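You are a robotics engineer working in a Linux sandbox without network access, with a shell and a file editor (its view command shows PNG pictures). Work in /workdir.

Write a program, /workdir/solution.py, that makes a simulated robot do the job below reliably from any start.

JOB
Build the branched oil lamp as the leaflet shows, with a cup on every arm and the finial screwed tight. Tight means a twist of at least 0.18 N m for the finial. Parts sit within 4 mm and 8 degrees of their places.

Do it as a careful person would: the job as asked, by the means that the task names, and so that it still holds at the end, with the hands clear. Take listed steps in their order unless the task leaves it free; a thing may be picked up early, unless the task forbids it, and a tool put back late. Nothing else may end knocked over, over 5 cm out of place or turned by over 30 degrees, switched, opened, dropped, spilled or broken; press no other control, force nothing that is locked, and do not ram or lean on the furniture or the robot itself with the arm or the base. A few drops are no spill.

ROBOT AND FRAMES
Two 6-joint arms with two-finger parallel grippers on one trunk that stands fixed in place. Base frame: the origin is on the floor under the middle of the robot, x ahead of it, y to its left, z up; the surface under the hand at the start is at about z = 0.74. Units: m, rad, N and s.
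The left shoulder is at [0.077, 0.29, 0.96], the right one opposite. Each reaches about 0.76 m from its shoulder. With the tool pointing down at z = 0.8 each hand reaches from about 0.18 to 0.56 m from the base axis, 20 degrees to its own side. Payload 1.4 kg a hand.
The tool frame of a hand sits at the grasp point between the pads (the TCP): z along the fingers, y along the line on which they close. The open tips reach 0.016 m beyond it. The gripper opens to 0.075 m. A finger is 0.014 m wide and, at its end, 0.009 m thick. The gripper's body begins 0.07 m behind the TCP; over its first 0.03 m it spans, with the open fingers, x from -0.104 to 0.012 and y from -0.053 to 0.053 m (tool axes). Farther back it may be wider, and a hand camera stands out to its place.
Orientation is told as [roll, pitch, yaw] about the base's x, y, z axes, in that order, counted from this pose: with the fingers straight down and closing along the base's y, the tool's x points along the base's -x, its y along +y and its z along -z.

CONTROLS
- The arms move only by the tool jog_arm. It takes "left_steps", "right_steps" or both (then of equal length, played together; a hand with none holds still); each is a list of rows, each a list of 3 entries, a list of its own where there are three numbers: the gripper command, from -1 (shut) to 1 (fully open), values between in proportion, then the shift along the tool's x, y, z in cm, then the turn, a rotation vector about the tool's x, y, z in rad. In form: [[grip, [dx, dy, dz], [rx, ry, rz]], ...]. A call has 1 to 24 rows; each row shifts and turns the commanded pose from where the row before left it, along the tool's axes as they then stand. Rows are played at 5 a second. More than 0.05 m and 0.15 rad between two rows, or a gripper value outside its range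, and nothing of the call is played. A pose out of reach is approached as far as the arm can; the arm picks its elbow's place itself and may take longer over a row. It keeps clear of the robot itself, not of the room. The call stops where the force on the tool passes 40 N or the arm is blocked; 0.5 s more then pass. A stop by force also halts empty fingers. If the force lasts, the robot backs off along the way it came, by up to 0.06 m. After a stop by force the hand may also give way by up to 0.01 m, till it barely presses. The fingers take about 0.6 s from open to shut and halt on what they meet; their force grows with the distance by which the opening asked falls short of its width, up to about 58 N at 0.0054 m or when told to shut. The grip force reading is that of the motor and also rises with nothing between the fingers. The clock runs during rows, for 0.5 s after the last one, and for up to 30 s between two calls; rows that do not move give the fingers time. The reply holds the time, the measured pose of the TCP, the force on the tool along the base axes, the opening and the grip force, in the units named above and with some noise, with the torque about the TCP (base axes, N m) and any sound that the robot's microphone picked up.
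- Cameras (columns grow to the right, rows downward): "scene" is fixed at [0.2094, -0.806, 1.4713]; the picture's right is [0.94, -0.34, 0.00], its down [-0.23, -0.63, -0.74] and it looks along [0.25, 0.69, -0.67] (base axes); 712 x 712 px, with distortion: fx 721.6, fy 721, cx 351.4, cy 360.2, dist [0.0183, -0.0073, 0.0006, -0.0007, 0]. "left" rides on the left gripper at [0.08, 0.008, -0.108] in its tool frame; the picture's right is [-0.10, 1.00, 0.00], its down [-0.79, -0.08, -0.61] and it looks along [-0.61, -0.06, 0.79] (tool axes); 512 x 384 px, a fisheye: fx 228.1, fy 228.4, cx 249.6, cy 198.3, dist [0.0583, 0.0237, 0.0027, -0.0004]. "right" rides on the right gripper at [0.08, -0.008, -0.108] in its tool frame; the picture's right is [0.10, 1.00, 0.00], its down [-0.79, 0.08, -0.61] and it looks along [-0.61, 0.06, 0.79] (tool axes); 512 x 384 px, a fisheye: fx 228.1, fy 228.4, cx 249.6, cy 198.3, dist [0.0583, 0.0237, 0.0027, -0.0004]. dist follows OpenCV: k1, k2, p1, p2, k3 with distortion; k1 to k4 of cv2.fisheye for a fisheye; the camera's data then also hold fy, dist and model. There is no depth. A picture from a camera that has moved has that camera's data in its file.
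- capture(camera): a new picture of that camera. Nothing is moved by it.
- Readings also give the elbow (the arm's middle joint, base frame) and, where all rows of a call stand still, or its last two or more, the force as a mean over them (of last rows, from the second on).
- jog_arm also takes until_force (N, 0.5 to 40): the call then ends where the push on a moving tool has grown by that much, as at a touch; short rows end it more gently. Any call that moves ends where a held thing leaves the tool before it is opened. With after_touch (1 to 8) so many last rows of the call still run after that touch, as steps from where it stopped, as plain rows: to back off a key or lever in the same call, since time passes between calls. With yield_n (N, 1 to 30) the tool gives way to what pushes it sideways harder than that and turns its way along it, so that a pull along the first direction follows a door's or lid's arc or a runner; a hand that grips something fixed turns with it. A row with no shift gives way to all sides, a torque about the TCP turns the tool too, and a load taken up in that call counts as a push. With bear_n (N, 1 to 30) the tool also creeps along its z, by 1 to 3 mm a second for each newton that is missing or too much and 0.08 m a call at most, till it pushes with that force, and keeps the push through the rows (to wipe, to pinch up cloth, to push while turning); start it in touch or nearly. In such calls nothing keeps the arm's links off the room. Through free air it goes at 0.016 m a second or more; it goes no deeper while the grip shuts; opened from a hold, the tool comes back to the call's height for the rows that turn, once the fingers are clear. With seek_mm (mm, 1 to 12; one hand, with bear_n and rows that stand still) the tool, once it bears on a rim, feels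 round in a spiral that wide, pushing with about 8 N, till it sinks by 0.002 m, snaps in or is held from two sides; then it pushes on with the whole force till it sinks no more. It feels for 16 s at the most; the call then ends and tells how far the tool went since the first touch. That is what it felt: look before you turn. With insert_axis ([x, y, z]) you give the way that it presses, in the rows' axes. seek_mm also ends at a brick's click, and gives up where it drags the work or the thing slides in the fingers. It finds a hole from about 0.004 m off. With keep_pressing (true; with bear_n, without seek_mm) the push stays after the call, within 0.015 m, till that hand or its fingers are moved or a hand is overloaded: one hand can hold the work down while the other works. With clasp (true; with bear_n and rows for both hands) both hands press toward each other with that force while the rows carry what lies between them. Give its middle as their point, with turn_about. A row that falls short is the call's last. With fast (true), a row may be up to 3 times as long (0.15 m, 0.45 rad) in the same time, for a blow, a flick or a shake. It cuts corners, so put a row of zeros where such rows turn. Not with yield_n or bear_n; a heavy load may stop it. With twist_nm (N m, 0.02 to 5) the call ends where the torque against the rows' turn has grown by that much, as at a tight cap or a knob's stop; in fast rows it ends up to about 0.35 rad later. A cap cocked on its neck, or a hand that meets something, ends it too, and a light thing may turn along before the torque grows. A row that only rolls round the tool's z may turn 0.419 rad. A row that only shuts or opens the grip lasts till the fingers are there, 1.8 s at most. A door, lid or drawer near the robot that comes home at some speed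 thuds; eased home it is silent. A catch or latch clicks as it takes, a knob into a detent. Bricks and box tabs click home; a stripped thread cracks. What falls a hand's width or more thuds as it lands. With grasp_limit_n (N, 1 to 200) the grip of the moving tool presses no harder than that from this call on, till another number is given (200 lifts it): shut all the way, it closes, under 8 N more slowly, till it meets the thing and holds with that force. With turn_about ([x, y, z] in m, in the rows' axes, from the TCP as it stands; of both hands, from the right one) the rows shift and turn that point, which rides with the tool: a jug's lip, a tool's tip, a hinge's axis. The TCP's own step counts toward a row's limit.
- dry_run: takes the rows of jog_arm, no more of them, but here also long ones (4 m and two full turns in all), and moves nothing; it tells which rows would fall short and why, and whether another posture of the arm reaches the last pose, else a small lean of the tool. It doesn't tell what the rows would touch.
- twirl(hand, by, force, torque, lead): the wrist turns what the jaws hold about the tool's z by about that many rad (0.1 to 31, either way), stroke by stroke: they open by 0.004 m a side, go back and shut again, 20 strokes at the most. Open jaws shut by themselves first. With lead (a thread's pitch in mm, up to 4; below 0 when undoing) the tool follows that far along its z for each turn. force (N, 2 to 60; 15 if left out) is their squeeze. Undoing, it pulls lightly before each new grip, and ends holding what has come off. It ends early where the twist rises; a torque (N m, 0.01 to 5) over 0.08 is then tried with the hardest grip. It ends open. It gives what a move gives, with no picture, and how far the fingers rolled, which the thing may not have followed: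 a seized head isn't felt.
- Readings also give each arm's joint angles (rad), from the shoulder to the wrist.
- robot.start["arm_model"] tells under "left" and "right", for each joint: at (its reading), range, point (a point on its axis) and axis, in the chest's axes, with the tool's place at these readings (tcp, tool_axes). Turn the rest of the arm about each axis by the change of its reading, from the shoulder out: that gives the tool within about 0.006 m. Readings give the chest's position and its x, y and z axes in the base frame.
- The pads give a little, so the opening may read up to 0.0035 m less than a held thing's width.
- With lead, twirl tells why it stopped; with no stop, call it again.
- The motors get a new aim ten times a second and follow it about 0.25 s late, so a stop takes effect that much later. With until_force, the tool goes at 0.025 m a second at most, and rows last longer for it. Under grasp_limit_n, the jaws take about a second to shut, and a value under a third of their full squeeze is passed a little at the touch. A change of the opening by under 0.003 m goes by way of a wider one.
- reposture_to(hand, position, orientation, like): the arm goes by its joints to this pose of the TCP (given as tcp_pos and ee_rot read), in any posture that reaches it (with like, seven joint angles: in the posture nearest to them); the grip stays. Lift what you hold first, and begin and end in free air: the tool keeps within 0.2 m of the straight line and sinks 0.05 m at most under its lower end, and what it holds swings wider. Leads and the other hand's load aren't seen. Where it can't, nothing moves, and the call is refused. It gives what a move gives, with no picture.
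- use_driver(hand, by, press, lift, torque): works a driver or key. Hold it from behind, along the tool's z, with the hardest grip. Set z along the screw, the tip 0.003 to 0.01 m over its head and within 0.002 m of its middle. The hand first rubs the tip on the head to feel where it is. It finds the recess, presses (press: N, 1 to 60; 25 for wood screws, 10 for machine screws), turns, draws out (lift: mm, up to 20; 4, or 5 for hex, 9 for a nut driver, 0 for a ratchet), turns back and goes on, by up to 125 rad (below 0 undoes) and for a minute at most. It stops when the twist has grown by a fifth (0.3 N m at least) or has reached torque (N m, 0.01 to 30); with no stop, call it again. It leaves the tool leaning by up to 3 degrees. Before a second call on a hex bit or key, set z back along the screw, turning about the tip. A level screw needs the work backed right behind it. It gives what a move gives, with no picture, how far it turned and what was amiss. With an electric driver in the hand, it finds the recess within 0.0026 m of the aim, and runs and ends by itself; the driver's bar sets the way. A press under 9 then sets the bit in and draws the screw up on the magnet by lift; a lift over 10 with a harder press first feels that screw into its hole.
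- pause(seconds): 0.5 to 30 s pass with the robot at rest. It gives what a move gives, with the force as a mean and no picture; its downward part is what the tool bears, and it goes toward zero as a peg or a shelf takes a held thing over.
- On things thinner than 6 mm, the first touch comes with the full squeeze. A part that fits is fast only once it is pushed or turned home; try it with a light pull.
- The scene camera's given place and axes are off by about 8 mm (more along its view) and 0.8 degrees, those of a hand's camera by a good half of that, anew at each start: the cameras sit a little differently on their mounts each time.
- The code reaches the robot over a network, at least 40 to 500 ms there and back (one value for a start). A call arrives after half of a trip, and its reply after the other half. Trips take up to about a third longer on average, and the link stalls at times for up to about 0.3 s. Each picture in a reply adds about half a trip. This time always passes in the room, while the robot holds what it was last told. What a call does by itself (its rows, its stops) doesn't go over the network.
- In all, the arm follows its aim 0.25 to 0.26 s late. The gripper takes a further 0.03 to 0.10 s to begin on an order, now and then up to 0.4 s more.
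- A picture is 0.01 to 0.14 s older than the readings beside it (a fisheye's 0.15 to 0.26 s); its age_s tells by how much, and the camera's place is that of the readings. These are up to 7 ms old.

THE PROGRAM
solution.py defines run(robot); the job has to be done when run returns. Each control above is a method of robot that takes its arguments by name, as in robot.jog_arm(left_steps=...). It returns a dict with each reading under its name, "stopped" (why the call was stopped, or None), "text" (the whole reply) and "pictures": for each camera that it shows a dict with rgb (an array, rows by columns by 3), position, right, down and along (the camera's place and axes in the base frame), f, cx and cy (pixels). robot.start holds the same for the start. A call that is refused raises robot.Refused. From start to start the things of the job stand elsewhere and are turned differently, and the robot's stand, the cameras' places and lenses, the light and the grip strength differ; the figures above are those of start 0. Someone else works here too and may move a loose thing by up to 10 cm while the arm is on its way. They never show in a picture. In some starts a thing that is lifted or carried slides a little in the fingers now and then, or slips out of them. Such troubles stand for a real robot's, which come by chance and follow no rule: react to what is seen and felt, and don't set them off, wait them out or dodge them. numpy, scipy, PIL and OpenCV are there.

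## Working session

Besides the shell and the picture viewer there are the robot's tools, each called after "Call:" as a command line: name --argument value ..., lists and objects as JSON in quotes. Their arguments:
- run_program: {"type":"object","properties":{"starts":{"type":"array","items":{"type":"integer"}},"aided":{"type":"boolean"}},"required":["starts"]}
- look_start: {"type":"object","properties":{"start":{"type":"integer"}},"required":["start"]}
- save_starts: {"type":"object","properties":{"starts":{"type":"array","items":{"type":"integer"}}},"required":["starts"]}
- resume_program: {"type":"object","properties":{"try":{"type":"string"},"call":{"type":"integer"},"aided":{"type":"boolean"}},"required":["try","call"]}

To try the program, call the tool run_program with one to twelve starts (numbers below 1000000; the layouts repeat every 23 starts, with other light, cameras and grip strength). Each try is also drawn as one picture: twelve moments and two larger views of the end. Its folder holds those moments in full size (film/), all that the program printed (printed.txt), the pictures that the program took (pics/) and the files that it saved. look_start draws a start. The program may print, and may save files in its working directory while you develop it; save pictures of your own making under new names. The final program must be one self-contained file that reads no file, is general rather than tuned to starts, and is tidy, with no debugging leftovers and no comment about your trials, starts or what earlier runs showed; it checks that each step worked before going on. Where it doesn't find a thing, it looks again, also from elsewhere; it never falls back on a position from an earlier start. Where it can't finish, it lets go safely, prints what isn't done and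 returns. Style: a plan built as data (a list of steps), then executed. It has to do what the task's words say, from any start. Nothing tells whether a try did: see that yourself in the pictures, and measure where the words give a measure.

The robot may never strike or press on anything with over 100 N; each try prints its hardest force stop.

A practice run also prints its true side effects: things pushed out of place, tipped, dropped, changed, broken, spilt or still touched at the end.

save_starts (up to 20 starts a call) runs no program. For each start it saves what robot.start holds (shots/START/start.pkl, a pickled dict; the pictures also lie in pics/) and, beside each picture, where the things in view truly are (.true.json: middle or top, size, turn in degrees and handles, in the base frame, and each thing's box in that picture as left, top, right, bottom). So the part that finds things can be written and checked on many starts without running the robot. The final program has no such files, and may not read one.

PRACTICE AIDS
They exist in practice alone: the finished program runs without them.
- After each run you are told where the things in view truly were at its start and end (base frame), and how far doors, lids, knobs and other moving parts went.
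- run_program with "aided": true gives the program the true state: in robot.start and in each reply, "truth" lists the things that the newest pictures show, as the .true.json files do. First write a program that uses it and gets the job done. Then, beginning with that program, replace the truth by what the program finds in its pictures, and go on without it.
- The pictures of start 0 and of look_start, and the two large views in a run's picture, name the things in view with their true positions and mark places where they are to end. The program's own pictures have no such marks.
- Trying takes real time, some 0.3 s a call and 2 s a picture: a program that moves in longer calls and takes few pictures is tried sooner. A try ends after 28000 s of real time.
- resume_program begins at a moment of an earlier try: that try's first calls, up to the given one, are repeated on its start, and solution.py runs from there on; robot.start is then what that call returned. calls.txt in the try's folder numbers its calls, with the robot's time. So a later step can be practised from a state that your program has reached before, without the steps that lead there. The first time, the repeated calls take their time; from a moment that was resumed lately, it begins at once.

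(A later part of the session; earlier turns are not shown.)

```bash
cd /workdir && ls && wc -l src/*.py
```

```text
build.sh
ck.py
crops.py
dev.py
dim.py
ds
exp
lg.py
lg.sh
mk.sh
mkbench.py
mkds.py
mock.py
mockall.sh
mont.py
ov.py
pics
replay.py
runs
s10.py
s11.py
s12.py
s13.py
s14.py
s15.py
s7.py
s8.py
s9.py
sdbg.py
shots
solution.py
src
src_ctx4
start0
study1.py
study2.py
study3.py
study4.py
study5.py
study6.py
t1.py
t10.py
t11.py
t12.py
t13.py
t14.py
t15.py
t16.py
t17.py
t18.py
t19.py
t2.py
t20.py
t21.py
t22.py
t3.py
t4.py
t5.py
t6.py
t7.py
t8.py
t9.py
tdet.py
v
why.py
   187 src/bench.py
    79 src/body.py
   166 src/cam.py
    91 src/eyes.py
   329 src/find.py
   128 src/fit.py
   104 src/grasp.py
   191 src/hand.py
    11 src/head.py
   157 src/job.py
   146 src/kin.py
    56 src/parts.py
   328 src/plan.py
   166 src/shape.py
   252 src/skills.py
   219 src/table.py
  2610 total
```

```bash
cd /workdir && cat src/head.py src/kin.py src/hand.py src/body.py
```

```text
from functools import cached_property

import numpy as np
import cv2
from numpy.lib.stride_tricks import sliding_window_view
from scipy import fft, ndimage, sparse
from scipy.optimize import least_squares
from scipy.sparse.csgraph import dijkstra
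from scipy.sparse.linalg import spsolve
from scipy.spatial import ConvexHull, cKDTree
from scipy.spatial.transform import Rotation


# ---------------------------------------------------------------- poses

EX, EY, EZ = np.eye(3)
DOWN = np.diag([-1.0, 1.0, -1.0])        # tool axes with the fingers straight down
TABLE = 0.74


def unit(v):
    v = np.asarray(v, float)
    return v / np.linalg.norm(v, axis=-1, keepdims=True)


def wrap(a):
    return (a + np.pi) % (2 * np.pi) - np.pi


def rot(v):
    """Rotation matrix of a rotation vector."""
    return cv2.Rodrigues(np.asarray(v, float).reshape(3, 1))[0]


def rotvec(R):
    return Rotation.from_matrix(R).as_rotvec()


def spin(axis, angle):
    """Rotation(s) about the x, y or z axis (0, 1, 2); angle may be an array."""
    angle = np.asarray(angle, float)
    c, s = np.cos(angle), np.sin(angle)
    R = np.zeros(angle.shape + (3, 3))
    i, j = (axis + 1) % 3, (axis + 2) % 3
    R[..., axis, axis] = 1
    R[..., i, i] = R[..., j, j] = c
    R[..., j, i], R[..., i, j] = s, -s
    return R


def swing(a, b):
    """The least rotation that takes the direction a to b."""
    axis = np.cross(a, b)
    if np.linalg.norm(axis) < 1e-6:
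        axis = np.cross(a, np.eye(3)[np.abs(a).argmin()])
    return rot(unit(axis) * np.arccos(np.clip(unit(a) @ unit(b), -1, 1)))


def pose(R=None, p=(0, 0, 0)):
    R = np.eye(3) if R is None else np.asarray(R, float)
    p = np.asarray(p, float)
    T = np.zeros(np.broadcast_shapes(R.shape[:-2], p.shape[:-1]) + (4, 4))
    T[..., :3, :3], T[..., :3, 3], T[..., 3, 3] = R, p, 1
    return T


def shift(x=0.0, y=0.0, z=0.0):
    return pose(p=(x, y, z))


def inv(T):
    Rt = np.swapaxes(T[..., :3, :3], -1, -2)
    return pose(Rt, -(Rt @ T[..., :3, 3:])[..., 0])


def apply(T, points):
    return np.asarray(points, float) @ np.swapaxes(T[..., :3, :3], -1, -2) + (
        T[:3, 3] if T.ndim == 2 else T[..., None, :3, 3])


def moved(T, d):
    """The pose T shifted by d along the base axes."""
    T = T.copy()
    T[..., :3, 3] += d
    return T


def twist(x):
    """Pose from six numbers: a shift and a rotation vector."""
    return pose(rot(x[3:6]), x[:3])


def untwist(T):
    return np.r_[T[:3, 3], rotvec(T[:3, :3])]


def gap(A, B):
    """Distance and angle between two poses."""
    d = untwist(inv(A) @ B)
    return np.linalg.norm(d[:3]), np.linalg.norm(d[3:])


def between(A, B, s):
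    return A @ twist(s * untwist(inv(A) @ B))


# ---------------------------------------------------------------- kinematics

SIDES = ('left', 'right')
SIGN = {'left': 1.0, 'right': -1.0}
Q_LOW = np.array([-2.583, -1.535, 0.035, -1.535, 0.035, -2.059])
Q_HIGH = np.array([3.019, 2.059, 3.054, 1.535, 3.106, 2.059])
UPPER_ARM, FOREARM, WRIST_DROP = 0.264, np.array([0.245, 0.0, 0.06]), 0.074
WRIST_IN_TOOL = np.array([-0.044, 0.0, -0.1663])


def shoulder(side):
    return np.array([0.06, 0.3 * SIGN[side], 0.96])


def link_frames(side, q):
    """Poses of the six links (the last one is the tool) for joint angles q (..., 6)."""
    q, s = np.asarray(q, float), SIGN[side]
    f1 = pose(spin(2, -s * q[..., 0]), shoulder(side))
    f2 = f1 @ pose(spin(1, q[..., 1]), (0.02, 0, 0))
    f3 = f2 @ pose(spin(1, q[..., 2] - np.pi / 2), (0, 0, UPPER_ARM))
    f4 = f3 @ pose(spin(1, q[..., 3] - np.pi / 2), FOREARM)
    f5 = f4 @ pose(spin(0, s * (q[..., 4] - np.pi / 2)), (0, 0, -WRIST_DROP))
    f6 = f5 @ pose(spin(2, s * q[..., 5]) @ DOWN) @ pose(p=-WRIST_IN_TOOL)
    return f1, f2, f3, f4, f5, f6


def forward(side, q):
    return link_frames(side, q)[5]


def inverse(side, T):
    """Joint angles for tool poses T (..., 4, 4), and how far (rad) they keep from the joints' ends."""
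    s, R = SIGN[side], T[..., :3, :3]
    w = T[..., :3, 3] + R @ WRIST_IN_TOOL - shoulder(side)
    azimuth = np.arctan2(w[..., 1], w[..., 0])
    M = spin(2, -azimuth) @ R @ DOWN
    pitch = np.arctan2(M[..., 0, 2], M[..., 2, 2])
    sway = -np.arcsin(np.clip(M[..., 1, 2], -1, 1))
    roll = np.arctan2(M[..., 1, 0], M[..., 1, 1])
    u = np.hypot(w[..., 0], w[..., 1]) - 0.02 + WRIST_DROP * np.sin(pitch)
    v = w[..., 2] + WRIST_DROP * np.cos(pitch)
    a, b = UPPER_ARM, np.linalg.norm(FOREARM)
    cosine = (u * u + v * v - a * a - b * b) / (2 * a * b)
    bend = np.arccos(np.clip(cosine, -1, 1))
    lean = np.arctan2(u, v) - np.arctan2(b * np.sin(bend), a + b * np.cos(bend))
    elbow = bend + np.arctan2(FOREARM[2], FOREARM[0])
    q = np.stack([-s * azimuth, lean, elbow, wrap(pitch - lean - elbow + np.pi),
                  np.pi / 2 + s * sway, s * roll], -1)
    room = np.minimum(q - Q_LOW, Q_HIGH - q).min(-1)
    room = np.minimum(room, np.where(cosine < 1, bend - 0.3, -0.3 - (cosine - 1)))
    return q, room


# ---------------------------------------------------------------- moving a hand

class Trouble(Exception):
    """A step did not work out."""


class Hand:
    """One arm with its gripper and camera: its readings, its command, and its ways of moving."""
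    OPEN = 0.075
    LEVER = np.array([0.4, 0.45, 0.35, 0.28, 0.2, 0.12])      # how far the hand moves for a turn of each joint
    FRICTION = np.radians([0.14, 0.45, -0.35, 0.32, 0.14, -0.17])     # how far each joint may stick off its aim
    SHAKE = np.r_[np.linspace(2, 0.4, 14) * (-1) ** np.arange(14), 0]     # a dying shake brings the joints to their aims

    def __init__(self, robot, side):
        self.robot, self.side, self.linkage = robot, side, Linkage(side)
        self.offset, self.opening, self.guests, self.hold, self.other = np.eye(4), self.OPEN, [], None, None
        self.lens, self.view, self.rng = Lens(robot.start['pictures'][side]), None, np.random.default_rng(0)
        self.sure, self.reply = True, robot.start
        self.note(robot.start)
        self.command = self.reading

    def note(self, reply):
        turn = Rotation.from_euler('xyz', reply[self.side + '_ee_rot']).as_matrix()
        self.reading = pose(turn @ DOWN, reply[self.side + '_tcp_pos'])
        self.q, self.width = inverse(self.side, self.reading)[0], reply[self.side + '_width']
        self.force = np.array(reply.get(self.side + '_mean force', reply[self.side + '_contact_force']), float)

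    def call(self, control, **arguments):
        self.reply = getattr(self.robot, control)(**arguments)
        self.note(self.reply)
        self.other.note(self.reply)

    @property
    def tool(self):
        """Where the tool truly is."""
        return self.offset @ self.linkage.tool(self.q)

    def joints(self, tool):
        return self.linkage.joints(inv(self.offset) @ tool)

    def rough_joints(self, tool):
        """Joint angles without the small bends, and their room: quick for many poses."""
        q, room = inverse(self.side, inv(self.offset @ self.linkage.base(self.linkage.numbers)) @ tool)
        q = q - self.linkage.numbers[:6]
        return q, np.minimum(room + 0.03, np.minimum(q - Q_LOW, Q_HIGH - q).min(-1))

    def solids(self, q=None, width=None):
        frames = [self.offset @ f for f in self.linkage.frames(self.q if q is None else q)]
        return whole_arm(self.side, frames, self.width if width is None else width)

    @property
    def place(self):
        """Where the camera truly is."""
        return self.tool @ self.linkage.mount

    @property
    def chain(self):
        return [(self.view, False)]

    def trust(self, view):
        """Corrects the hand's place by that of its newest picture."""
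        self.offset = view.at @ inv(self.linkage.tool(view.q) @ self.linkage.mount)

    @property
    def load(self):
        return self.guests[0] if self.guests else None

    @property
    def grasp(self):
        """The tool's pose on what it holds."""
        return inv(self.linkage.mount @ self.load.at)

    def bulk(self, q=None, width=None):
        """The solids of the arm and of what it holds."""
        solids, back = self.solids(q, width), inv(self.tool)
        return solids + [(thing.shape, solids[4][1] @ back @ thing.place) for load in self.guests for thing in load.family]

    def room(self, obstacles, q, enough=Obstacles.AMPLE):
        return obstacles.room(self.bulk(q), enough)

    def play(self, aims, rest=0, **options):
        """Plays commanded poses as rows; tells why they were cut short, if they were."""
        aims = list(aims) + [aims[-1] if len(aims) else self.command] * rest
        grip = float(np.clip(2 * self.opening / self.OPEN - 1, -1, 1))
        for first in range(0, len(aims), 24):
            batch = [self.command] + aims[first:first + 24]
            moves = [untwist(inv(a) @ b) for a, b in zip(batch, batch[1:])]
            rows = [[grip, (100 * m[:3]).tolist(), m[3:].tolist()] for m in moves]
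            self.call('jog_arm', **{self.side + '_steps': rows}, **options)
            stop = self.reply['stopped'] or ('out of reach' in self.reply['text'] and 'out of reach')
            self.command = self.reading if stop or 'bear_n' in options else batch[-1]
            if stop:
                return stop
        return None

    def aims(self, corners):
        """Commanded poses along straight lines between joint angles, in steps that a row allows."""
        aims, last = [], self.command
        for a, b in zip([inverse(self.side, self.command)[0]] + list(corners), corners):
            n = 1
            while True:
                leg = forward(self.side, a + np.linspace(0, 1, n + 1)[1:, None] * (b - a))
                worst = max(max(d / 0.04, t / 0.14) for d, t in map(gap, [last] + list(leg), leg))
                if worst <= 1:
                    break
                n = max(n + 1, int(n * worst))
            aims, last = aims + list(leg), leg[-1]
        return aims

    def route(self, goal, obstacles, margin=0.012):
        """Joint angles, one after the other, that lead freely to the goal; None if there are none."""
        rng, ends = self.rng, np.array([self.q, goal])
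        tools, slack = forward(self.side, ends), np.minimum(self.room(obstacles, ends) - 0.002, margin)
        away = [moved(T, d) for T in tools for d in (0.05 * EZ, 0.12 * EZ, 0.2 * EZ, -0.07 * T[:3, 2])]
        lifted, reach = inverse(self.side, np.array(away))
        drawn = ends[rng.integers(0, 2, 90)] + rng.normal(0, 0.3, (90, 6)) * (1, 0.6, 0.6, 1, 1, 1) - (0, 0.2, 0.2, 0, 0, 0)
        nodes = np.clip(np.vstack([lifted[reach > -0.4], drawn]), Q_LOW + 0.15, Q_HIGH - 0.15)
        nodes[:, 2] = np.maximum(nodes[:, 2], 0.6)
        nodes = np.vstack([ends, nodes])
        cost = np.linalg.norm((nodes[:, None] - nodes) * self.LEVER, axis=-1) + 0.03
        checked = set()
        for attempt in range(150):
            if attempt == 1:
                cramped = 2 + np.nonzero(self.room(obstacles, nodes[2:], margin) < margin)[0]
                cost[cramped], cost[:, cramped] = 0, 0
            before, path = dijkstra(cost, indices=0, return_predecessors=True)[1], [1]
            while path[0] > 0:
                path.insert(0, before[path[0]])
            if path[0] < 0:
                return None
            for a, b in zip(path, path[1:]):
                if (a, b) not in checked:
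                    s = steps(cost[a, b], 0.012)
                    q = nodes[a] + s[:, None] * (nodes[b] - nodes[a])
                    need = (slack + 0.2 * np.linalg.norm((q[:, None] - ends) * self.LEVER, axis=-1) - 0.003).min(1)
                    if (self.room(obstacles, q, margin) < np.minimum(need, margin)).any():
                        cost[a, b] = cost[b, a] = 0
                        break
                    checked.add((a, b))
            else:
                return nodes[path[1:]]
        return None

    def follow(self, tools, shake=False, **options):
        """Leads the tool along true poses, making up for the joints' friction."""
        path, room = self.joints(np.array(tools))
        if room.min() < -0.25:
            return 'out of reach'
        corners, way = [], np.zeros(6)
        for last, q in zip([self.q] + list(path), path):
            way = np.clip(way + (q - last) / 0.002, -1, 1)
            corners.append(q + np.abs(self.FRICTION) * way)
        if shake:
            corners[-1:] = path[-1] + np.outer(self.SHAKE, self.FRICTION)
        return self.play(self.aims(corners), 1, **options)

    def glide(self, tool, pace=0.015, **options):
        """Moves the tool straight to a true pose."""
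        start = self.tool
        distance, angle = gap(start, tool)
        n = max(pieces(distance, pace), pieces(angle, 0.1))
        return self.follow([between(start, tool, s) for s in np.arange(1, n + 1) / n], **options)

    def settle(self, tool, within=0.0012, tries=3):
        """Glides through free air to a pose, and corrects till the readings agree."""
        for _ in range(tries):
            if self.glide(tool, shake=True):
                raise Trouble(f'the {self.side} hand was held up')
            distance, angle = gap(self.tool, tool)
            self.command = between(self.command, self.reading, 0.6 if distance < 0.002 else 1)
            if distance < within and angle < 10 * within:
                break

    def travel(self, goal, obstacles):
        """Goes through free air to these joint angles; tells whether it got there."""
        for _ in range(3):
            route = self.route(goal, obstacles)
            if route is None:
                return False
            corners = [q for q in route for _ in range(2)] + list(goal + np.outer(self.SHAKE, self.FRICTION))
            stop = self.play(self.aims(corners), 1)
            self.offset, self.command = np.eye(4), self.reading
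            if not stop:
                return True
        return False

    def grip(self, opening, **options):
        self.opening = min(opening, self.OPEN)
        return self.play([], 2, **options)


# ---------------------------------------------------------------- the robot's own bulk

def finger(sign):
    """One finger, from the pad's plane outward: its slim end and its broad root."""
    levels = ((16, -7, 7, 9), (0, -10, 8, 9), (-24, -32, 9, 15), (-52, -92, 10, 23), (-70, -92, 10, 24))
    rings = np.array([[(x, sign * y, z) for x in (back, front) for y in (0, thick)] for z, back, front, thick in levels])
    return [convex(rings[span].reshape(-1, 3) / 1000, 0.008) for span in (np.s_[:3], np.s_[2:])]


def bulky(shape, berth):
    """The shape, marked as one that should keep further from things than a fingertip."""
    shape.berth = berth
    return shape


FINGERS = {sign: finger(sign) for sign in (-1, 1)}
PALM = [bulky(box(*spans, 0.012), 0.002) for spans in (((-104, 12), 106, (-100, -70)), ((-78, -10), 68, (-200, -100)))]
CAMERA = [bulky(box(*spans, 0.012), 0.002) for spans in (((-10, 88), 8, (-122, -114)), ((62, 98), 28, (-127, -92)))]
LIMBS = [(link, bulky(box(*spans, 0.02), 0.008)) for link, spans in (
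    (1, (76, 76, (60, 264))), (2, ((-45, 90), 90, (-45, 90))), (2, ((90, 245), 60, (30, 90))), (3, ((-35, 95), 76, (-110, 35))))]
CORNERS = np.array([(7, 0, 16), (-7, 0, 16), (-92, 0, -52), (-104, 0, -70), (98, 0, -92)]) / 1000
TRUNK = np.vstack([box((60, 130), 860, (760, 880), 0.02).skin, box((-20, 60), 140, (900, 1400), 0.02).skin])


def gripper(side, tool, width):
    """The solids of a gripper and their poses; tool may be a stack of poses."""
    camera = tool @ shift(y=0.008 * SIGN[side])
    return ([(shape, tool @ pose(p=np.multiply.outer(sign * width / 2, EY))) for sign in (-1, 1) for shape in FINGERS[sign]]
            + [(shape, tool) for shape in PALM] + [(shape, camera) for shape in CAMERA])


def whole_arm(side, frames, width):
    return gripper(side, frames[5], width) + [(shape, frames[k]) for k, shape in LIMBS]


def skin_of(solids):
    return np.vstack([apply(at, shape.skin) for shape, at in solids] + [np.zeros((0, 3))])


class Obstacles:
    """What an arm has to keep clear of: the table, and clouds of points that each ask for an extra margin."""
    AMPLE = 0.03

    def __init__(self, *clouds, table=True):
        self.clouds = [(cKDTree(points), extra) for points, extra in clouds if len(points)]
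        self.table = table

    def __add__(self, other):
        both = Obstacles(table=self.table or other.table)
        both.clouds = self.clouds + other.clouds
        return both

    def wider(self, margin):
        wider = Obstacles(table=self.table)
        wider.clouds = [(tree, extra + margin) for tree, extra in self.clouds]
        return wider

    def room(self, solids, enough=AMPLE, least=-0.004):
        """The clearance, from the least that matters up to what is enough, for each of a stack of poses of solids."""
        room = np.full(len(solids[0][1]), enough)
        for shape, poses in sorted(solids, key=lambda solid: -solid[0].berth):
            middles = poses[:, :3, :3] @ shape.middle + poses[:, :3, 3]
            if self.table and middles[:, 2].min() - shape.radius < TABLE + enough + 2 * shape.berth:
                room = np.minimum(room, (poses[:, 2, :3] @ shape.skin.T).min(1) + poses[:, 2, 3] - TABLE
                                  + 0.0015 - 2 * shape.berth)
            for tree, extra in self.clouds:
                extra += shape.berth
                reach = shape.radius + enough + extra
                for k in np.nonzero((tree.query(middles, distance_upper_bound=reach)[0] < reach) & (room > least))[0]:
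                    if len(shape.solids) == 1:
                        near = tree.data[tree.query_ball_point(middles[k], reach)]
                        free = shape.depth((near - poses[k, :3, 3]) @ poses[k, :3, :3]).min()
                    else:
                        skin = apply(poses[k], shape.skin[::2])
                        free = tree.query(skin, distance_upper_bound=enough + extra + 0.002)[0].min() - 0.002
                    room[k] = min(room[k], free - extra)
        return room
```

```bash
cd /workdir && cat src/skills.py src/job.py
```

```text
# ---------------------------------------------------------------- taking and putting

FIRM, LIGHT = 30, 12                # grip forces
TOUCH = 15                          # a growth of the force on the tool that tells of a touch


def in_hand(hand, thing, place):
    """Makes a thing the hand's own. Between the pads it may slide and swing, but hardly across them."""
    thing.put(hand, place, spread((2, 0.7, 2), (1, 4, 1), inv(hand.tool) @ place))


def reach_for(bench, hand, thing, grasp):
    """Brings the open fingers round a thing, by what the hand's camera shows."""
    hand.grip(grasp.opening)
    bench.go(hand, drawn_back(thing.place @ grasp.start, STANDOFF))
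    for back in (0.02, 0.0):
        view = bench.eyes.look(hand)
        gone = [] if thing.host else list(bench.gone(view))
        if thing not in gone and not bench.confirm(thing, [view] + [hand.other.view] * bool(thing.host)):
            gone.append(thing)
        if gone:
            hand.glide(drawn_back(thing.place @ grasp.start, STANDOFF))
            for lost in gone:
                if not lost.host:
                    bench.lose(lost)
            raise Trouble(f'the {gone[0].kind} is not where it was')
        if thing is bench.lamp:
            bench.refit(thing.family[:2], [view])
        hand.settle(drawn_back(thing.place @ grasp.start, back), 0.002 if back else 0.0012)


def take_hold(hand, thing, grasp, force=FIRM):
    place = thing.place @ grasp.start @ inv(grasp.tools)
    place = moved(place, -apply(inv(hand.tool) @ place, grasp.pinch)[1] * hand.tool[:3, 1])
    hand.grip(0.0, grasp_limit_n=force)
    log('  width %.1f of %.1f' % (hand.width * 1e3, grasp.width * 1e3))
    if not -0.005 < hand.width - grasp.width < 0.003:
        hand.grip(grasp.opening)
        hand.glide(drawn_back(hand.tool, STANDOFF))
        raise Trouble(f'the fingers did not close on the {thing.kind} as they should')
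    hand.hold = grasp
    in_hand(hand, thing, place)


def see_hold(bench, hand, others=()):
    """Finds how a part sits in the fingers; tells whether the pictures show it there."""
    thing = hand.load
    if hand.width < 0.003:
        bench.lose(thing)
        raise Trouble(f'the {thing.kind} slipped out of the fingers')
    hand.sure = bench.confirm(thing, [bench.eyes.look(hand), *others])
    return hand.sure


def check_hold(bench, hand, others=()):
    if not see_hold(bench, hand, others):
        raise Trouble(f'the {hand.load.kind} does not sit in the fingers as it should')


def pick(bench, hand, thing, grasp):
    reach_for(bench, hand, thing, grasp)
    take_hold(hand, thing, grasp)
    hand.glide(moved(hand.tool, 0.04 * EZ))
    check_hold(bench, hand)


def let_go(hand, host, place, doubt):
    hand.grip(hand.hold.width + SLACK)
    hand.load.put(host, place, doubt)
    hand.glide(drawn_back(hand.tool, 0.045))


def put_down(bench, hand, place, lean):
    """Sets a part down on the table, and finds where it has come to rest."""
    thing = hand.load
    bench.go(hand, moved(place, 0.03 * EZ) @ hand.grasp)
    if see_hold(bench, hand):
        hand.settle(moved(place, 0.006 * EZ) @ hand.grasp, 0.002)
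    hand.glide(moved(place, -0.002 * EZ) @ hand.grasp, 0.004, until_force=TOUCH)
    if lean:
        touch = thing.shape.skin[(thing.shape.skin @ place[2, :3]).argmin()]
        place = place @ shift(*touch) @ pose(spin(0, np.sign(place[2, 1]) * lean)) @ shift(*-touch)
        place[2, 3] = TABLE - (thing.shape.skin @ place[2, :3]).min()
    let_go(hand, None, place, STANDING if place[2, 2] > 0.999 else spread(3, 4))
    if not hand.sure or not bench.confirm(thing, [bench.eyes.look(hand)]):
        bench.lose(thing)
        bench.find_missing()


def slide(bench, hand, grasp, goal):
    """Slides the lamp over the table by its rod, taking a part of its weight."""
    foot = bench.lamp
    reach_for(bench, hand, foot, grasp)
    take_hold(hand, foot, grasp, 200)
    for _ in range(2):
        start = foot.place
        hand.follow([moved(between(start, goal, s), 0.008 * EZ) @ hand.grasp
                     for s in np.linspace(0, 1, 3 + pieces(gap(start, goal)[0], 0.01))])
        log('  slid', (foot.place[:3, 3] - workplace(bench)) * 1e3, hand.force)
        goal = moved(goal, (workplace(bench) - foot.place[:3, 3]) * (1, 1, 0))
    hand.glide(hand.tool)
    place = foot.place
    let_go(hand, None, pose(swing(place[:3, 2], EZ) @ place[:3, :3], np.r_[place[:2, 3], TABLE]), STANDING)
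    bench.align_lamp()


def hand_over(bench, giver, take, place):
    taker, thing = giver.other, giver.load
    bench.go(giver, place @ giver.grasp)
    check_hold(bench, giver)
    reach_for(bench, taker, thing, take)
    take_hold(taker, thing, take)
    giver.grip(giver.hold.width + SLACK)
    giver.glide(drawn_back(giver.tool, 0.05))
    check_hold(bench, taker, [bench.eyes.look(giver)])
    bench.park(giver)


# ---------------------------------------------------------------- mounting

SEATED = spread((0.6, 0.6, 1.5), (2, 2, 4))
PITCH, TIGHT = 1.25, 0.3            # the finial's thread (mm) and the twist that it gets (N m)


def across(hand, target, rise=0.4):
    """A liking for low lines of sight that cross that of a hand's camera."""
    own = unit((hand.place[:3, 3] - target) * (1, 1, 0))
    return lambda directions: -2.5 * (directions @ own) ** 2 - 4 * (directions[:, 2] - rise) ** 2


def line_up(bench, way):
    """Brings a held part just over its seat by what the cameras show; gives the hands that watch besides."""
    hand, host, thing, top = way.hand, way.hosts, way.hand.load, lead(way.kind)
    bench.go(hand, way.aim(top + hover(way.kind)))
    watched = []
    if way.kind in HUBS:
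        mouth = (host.place @ way.seats)[:3, 3] + 0.006 * EZ
        tools = (way.aim(top), way.aim(0), drawn_back(way.aim(0), 0.045))
        path = skin_of([solid for tool in tools for solid in hand.solids(hand.joints(tool)[0])])
        watched = bench.watch(hand.other, mouth, across(hand, mouth), 0.12, 0.04, Obstacles((path, 0.015)))
    check_hold(bench, hand, watched)
    for height in (0.004, 0.003, 0.003, 0.003, None):
        seen = bench.refit([thing, host], [hand.view] + watched)
        if borne_out(seen[host]) < 0.3:
            hand.glide(way.aim(top + hover(way.kind)))
            bench.lose(bench.lamp)
            raise Trouble(f'the {host.kind} is not where it was')
        off = apply(inv(host.place @ way.seats) @ thing.place, -0.0157 * EZ * (way.kind in HUBS))
        log('  off', untwist(inv(host.place @ way.seats) @ thing.place) * U - [0, 0, top * 1000, 0, 0, 0])
        if height is None or height < 0.004 and np.hypot(*off[:2]) < 0.001:
            break
        hand.settle(way.aim(top + height), 0.001)
        watched = [bench.eyes.look(hand.other) for _ in watched]
        bench.eyes.look(hand)
    return [hand.other for _ in watched]


def sink(way, height, pace=0.01):
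    """Lowers a part to a height over its seat; tells how far short of that it is held up."""
    hand = way.hand
    hand.glide(way.aim(height), pace, shake=True, until_force=TOUCH)
    return hand.tool[2, 3] - way.aim(height)[2, 3]


def back_out(way):
    """Lifts a part off a seat that it does not go on."""
    way.hand.glide(moved(way.hand.tool, (way.aim(lead(way.kind) + hover(way.kind)) - way.hand.tool)[2, 3] * EZ))
    raise Trouble(f'the {way.kind} does not go on the {way.hosts.kind}')


def feel_in(hand, seek):
    hand.play([], 2, bear_n=8, seek_mm=seek, insert_axis=(-hand.tool[2, :3]).tolist())


def plug(bench, way, watchers):
    """Puts an arm's peg into its socket, or a cup on its pin; where it is held up, the hand feels for the way."""
    hand, host, thing = way.hand, way.hosts, way.hand.load
    if sink(way, lead(way.kind) - 0.006, 0.003) < 0.003:
        sink(way, -0.002, 0.003)
    for seek in (3, 5, None):
        if hand.width < 0.003:
            return
        bench.confirm(thing, [bench.eyes.look(each) for each in [hand] + watchers])
        log('  plugged', untwist(inv(host.place @ way.seats) @ thing.place) * U)
        if (thing.place - host.place @ way.seats)[2, 3] < 0.002:
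            return
        if seek:
            feel_in(hand, seek)
    back_out(way)


def thread(bench, way, watchers):
    """Lowers a part down the rod."""
    hand, thing, top = way.hand, way.hand.load, lead(way.kind)
    if sink(way, top - 0.008, 0.004) > 0.004:
        hand.glide(way.aim(top + 0.001))
        feel_in(hand, 5)
    if sink(way, top - 0.03, 0.005) > 0.006:
        back_out(way)
    if way.pivot:
        sink(way, way.turning)
        place, grasp = thing.place, hand.hold.as_held(hand)
        hand.grip(0.0, grasp_limit_n=LIGHT)
        hand.follow([place @ grasp.pivoted(s * way.pivot).tools for s in np.linspace(0, 1, 12)])
        hand.grip(0.0, grasp_limit_n=FIRM)
        in_hand(hand, thing, place)
        bench.confirm(thing, [bench.eyes.look(hand)])
    sink(way, way.drop - 0.001)


def screw(bench, way, watchers):
    """Sets the finial on the thread and turns it till it is tight."""
    hand = way.hand
    sink(way, lead(way.kind) - 0.002, 0.002)
    for _ in range(4):
        hand.call('twirl', hand=hand.side, by=31, force=20, torque=TIGHT, lead=PITCH)
        hand.command = hand.reading
        log('  twirl', hand.reply['stopped'], said(hand.reply), hand.tool[:3, 3] - way.aim(0)[:3, 3])
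        if hand.reply['stopped']:
            return


def sits(bench, thing, views):
    """Whether the pictures show a part on its seat."""
    if not views or not bench.confirm(thing, views):
        return False
    off = inv(thing.seat) @ thing.at
    log('  sits', untwist(off) * U)
    return np.linalg.norm(off[:3, 3]) < 0.003 and off[2, 2] > np.cos(np.radians(7))


def check_seat(bench, thing, views):
    """Makes sure that a part is on its seat, with a closer look if these pictures leave a doubt."""
    if not sits(bench, thing, views):
        thing.at = thing.seat
        if not sits(bench, thing, bench.look_round(thing.middle, (-0.8, 0.0, 0.8), 0.5, 0.12, 0.04)):
            host = thing.host
            bench.lose(thing)
            raise Trouble(f'the {thing.kind} does not sit on the {host.kind}')


def seat(bench, way):
    """Mounts the part that a hand holds, lets it go, and checks that it sits right."""
    hand, host, thing = way.hand, way.hosts, way.hand.load
    watchers = line_up(bench, way)
    (screw if way.kind == 'finial' else thread if way.kind in HEIGHTS else plug)(bench, way, watchers)
    log('  end', untwist(inv(host.place @ way.seats) @ thing.place) * U)
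    thing.seat = way.seats
    let_go(hand, host, host.place @ thing.seat, SEATED)
    check_seat(bench, thing, [bench.eyes.look(each) for each in [hand] + watchers])


# ---------------------------------------------------------------- the steps of the job

def cheapest(plans):
    return min(plans, key=lambda plan: plan[0], default=None)


def stage(bench, thing, zones=(), grace=0.0):
    """Puts a part in a free and handy place, outside the lamp's room and these zones; tells whether there was a way."""
    zones = lamp_zones(bench) + list(zones)
    if thing.host is None:
        best = cheapest((cost, hand, grasp) for hand in bench.hands
                        for cost, grasp, _, _ in plan_stagings(bench, hand, thing, zones, grace))
        if not best:
            return False
        pick(bench, best[1], thing, best[2])
    best = cheapest(plan_stagings(bench, thing.host, thing, zones))
    if not best:
        raise Trouble(f'there is no room to put the {thing.kind} down')
    put_down(bench, thing.host, *best[2:])
    return True


def clear_one(bench, zones, but=None):
    """Takes one part out of some zones, the deepest that can be taken; tells whether there was one."""
    depths = {thing: leeway(zones, skin_of([thing.solid])).min() for thing in bench.loose() if thing is not but}
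    return any(stage(bench, thing, zones) for thing in sorted(depths, key=depths.get) if depths[thing] < 0)


def find_parts(bench):
    """Finds all parts. One that does not sit surely in the fingers is put down, to be found anew."""
    if bench.eyes.map is None:
        bench.survey()
    bench.find_missing()
    if bench.missing()['foot']:
        raise Trouble('the foot is not to be seen')
    for thing in bench.held():
        if not thing.host.sure:
            stage(bench, thing)


def place_foot(bench):
    """Clears the workplace and the way there, and slides the foot to it."""
    def astray():
        return np.linalg.norm(bench.lamp.at[:3, 3] - workplace(bench))

    if astray() < 0.025 and (bench.mounted('dish') or bench.held()):
        return
    for thing in bench.held():
        stage(bench, thing)
    for _ in range(16):
        if not clear_one(bench, lamp_zones(bench)):
            break
    if astray() > 0.012:
        best = cheapest((cost, hand, grasp, end) for hand in bench.hands for cost, grasp, end in plan_slides(bench, hand))
        if best:
            slide(bench, *best[1:])
    if astray() > 0.025 and not bench.mounted('dish'):
        raise Trouble('the foot has not come to its place')


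def advance(bench, thing):
    """Takes a part one move further on a way to its seat, by one hand or by both; tells whether there was such a way."""
    hands = [thing.host] if thing.host else sorted(bench.hands, key=lambda hand: np.linalg.norm(shoulder(hand.side) - thing.middle))
    direct = cheapest(plan for hand in hands for plan in plan_direct(bench, hand, thing))
    if direct:
        if thing.host:
            seat(bench, direct[1])
        else:
            pick(bench, direct[1].hand, thing, direct[1].grasps)
        return True
    for giver in hands * bool(thing.kind in HUBS or thing.place[2, 2] < 0.9 or thing.host):
        passing = plan_pass(bench, giver, thing)
        if passing:
            if thing.host:
                hand_over(bench, giver, *passing[1:])
            else:
                pick(bench, giver, thing, passing[0])
            return True
    return False


def make_way(bench, things):
    """Moves something so that one of these parts may get to its seat; tells whether anything could be moved."""
    if bench.held():
        return stage(bench, bench.held()[0])
    return (clear_one(bench, lamp_zones(bench))
            or any(stage(bench, thing, grace=grace) for grace in (0.0, 0.002) for thing in things)
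            or any(clear_one(bench, [approach_zone(thing)], thing) for thing in things))


def mount(bench, kind, count):
    """Brings the number of parts of a kind on the lamp up to this count."""
    for _ in range(10):
        if len(bench.mounted(kind)) >= count:
            return
        things = bench.held() or sorted(bench.loose(kind), key=lambda thing: np.linalg.norm(thing.middle - bench.lamp.middle))
        if not any(advance(bench, thing) for thing in things if thing.kind == kind) and not make_way(bench, things):
            raise Trouble(f'no {kind} can be taken')
    raise Trouble(f'the {kind} does not get to its seat')


def inspect(bench):
    """Makes sure that all cups are still on their arms, and takes the hands away."""
    views = bench.look_round(apply(bench.lamp.at, 0.16 * EZ), (-0.9, 0.0, 0.9), 0.6, 0.22, 0.12)
    for cup in bench.mounted('cup'):
        check_seat(bench, cup, views)
    for hand in bench.hands:
        bench.park(hand)


LEAFLET = [('dish', 1), ('short baluster', 1), ('cross hub', 1), ('long arm', 4), ('cup', 4), ('tall baluster', 1),
           ('straight hub', 1), ('short arm', 2), ('cup', 2), ('bowl', 1), ('finial', 1)]
ORDER = [kind for kind, count in LEAFLET for _ in range(count)]
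PLAN = ([('find the parts', find_parts, ()), ('place the foot', place_foot, ())]
        + [(f'mount {kind} {ORDER[:k + 1].count(kind)} of {COUNTS[kind]}', mount, (kind, ORDER[:k + 1].count(kind)))
           for k, kind in enumerate(ORDER)]
        + [('inspect the lamp', inspect, ())])
SETBACKS = 6                        # how often one step may go wrong


def leave(bench):
    """Puts down what the hands hold, and takes them away."""
    for hand in bench.hands:
        try:
            if hand.load:
                stage(bench, hand.load)
            bench.park(hand)
        except (Trouble, hand.robot.Refused) as trouble:
            print(f'leaving: {trouble}')


def carry_out(bench, plan):
    """Carries out the steps in order. After a setback it begins again: a step that is already done costs nothing."""
    setbacks, done = [0] * len(plan), 0
    while done < len(plan):
        name, step, arguments = plan[done]
        try:
            step(bench, *arguments)
            done += 1
        except (Trouble, bench.eyes.robot.Refused) as trouble:
            print(f'{name}: {trouble}')
            setbacks[done] += 1
            if setbacks[done] == SETBACKS:
                leave(bench)
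                return [name for name, _, _ in plan[done:]]
            if setbacks[done] % 2 == 0:
                for hand in bench.hands:
                    hand.sure = False
            done = 0
    return []


def run(robot):
    undone = carry_out(Bench(robot), PLAN)
    print('Not done: ' + ', '.join(undone) if undone else 'The lamp is built.')
```

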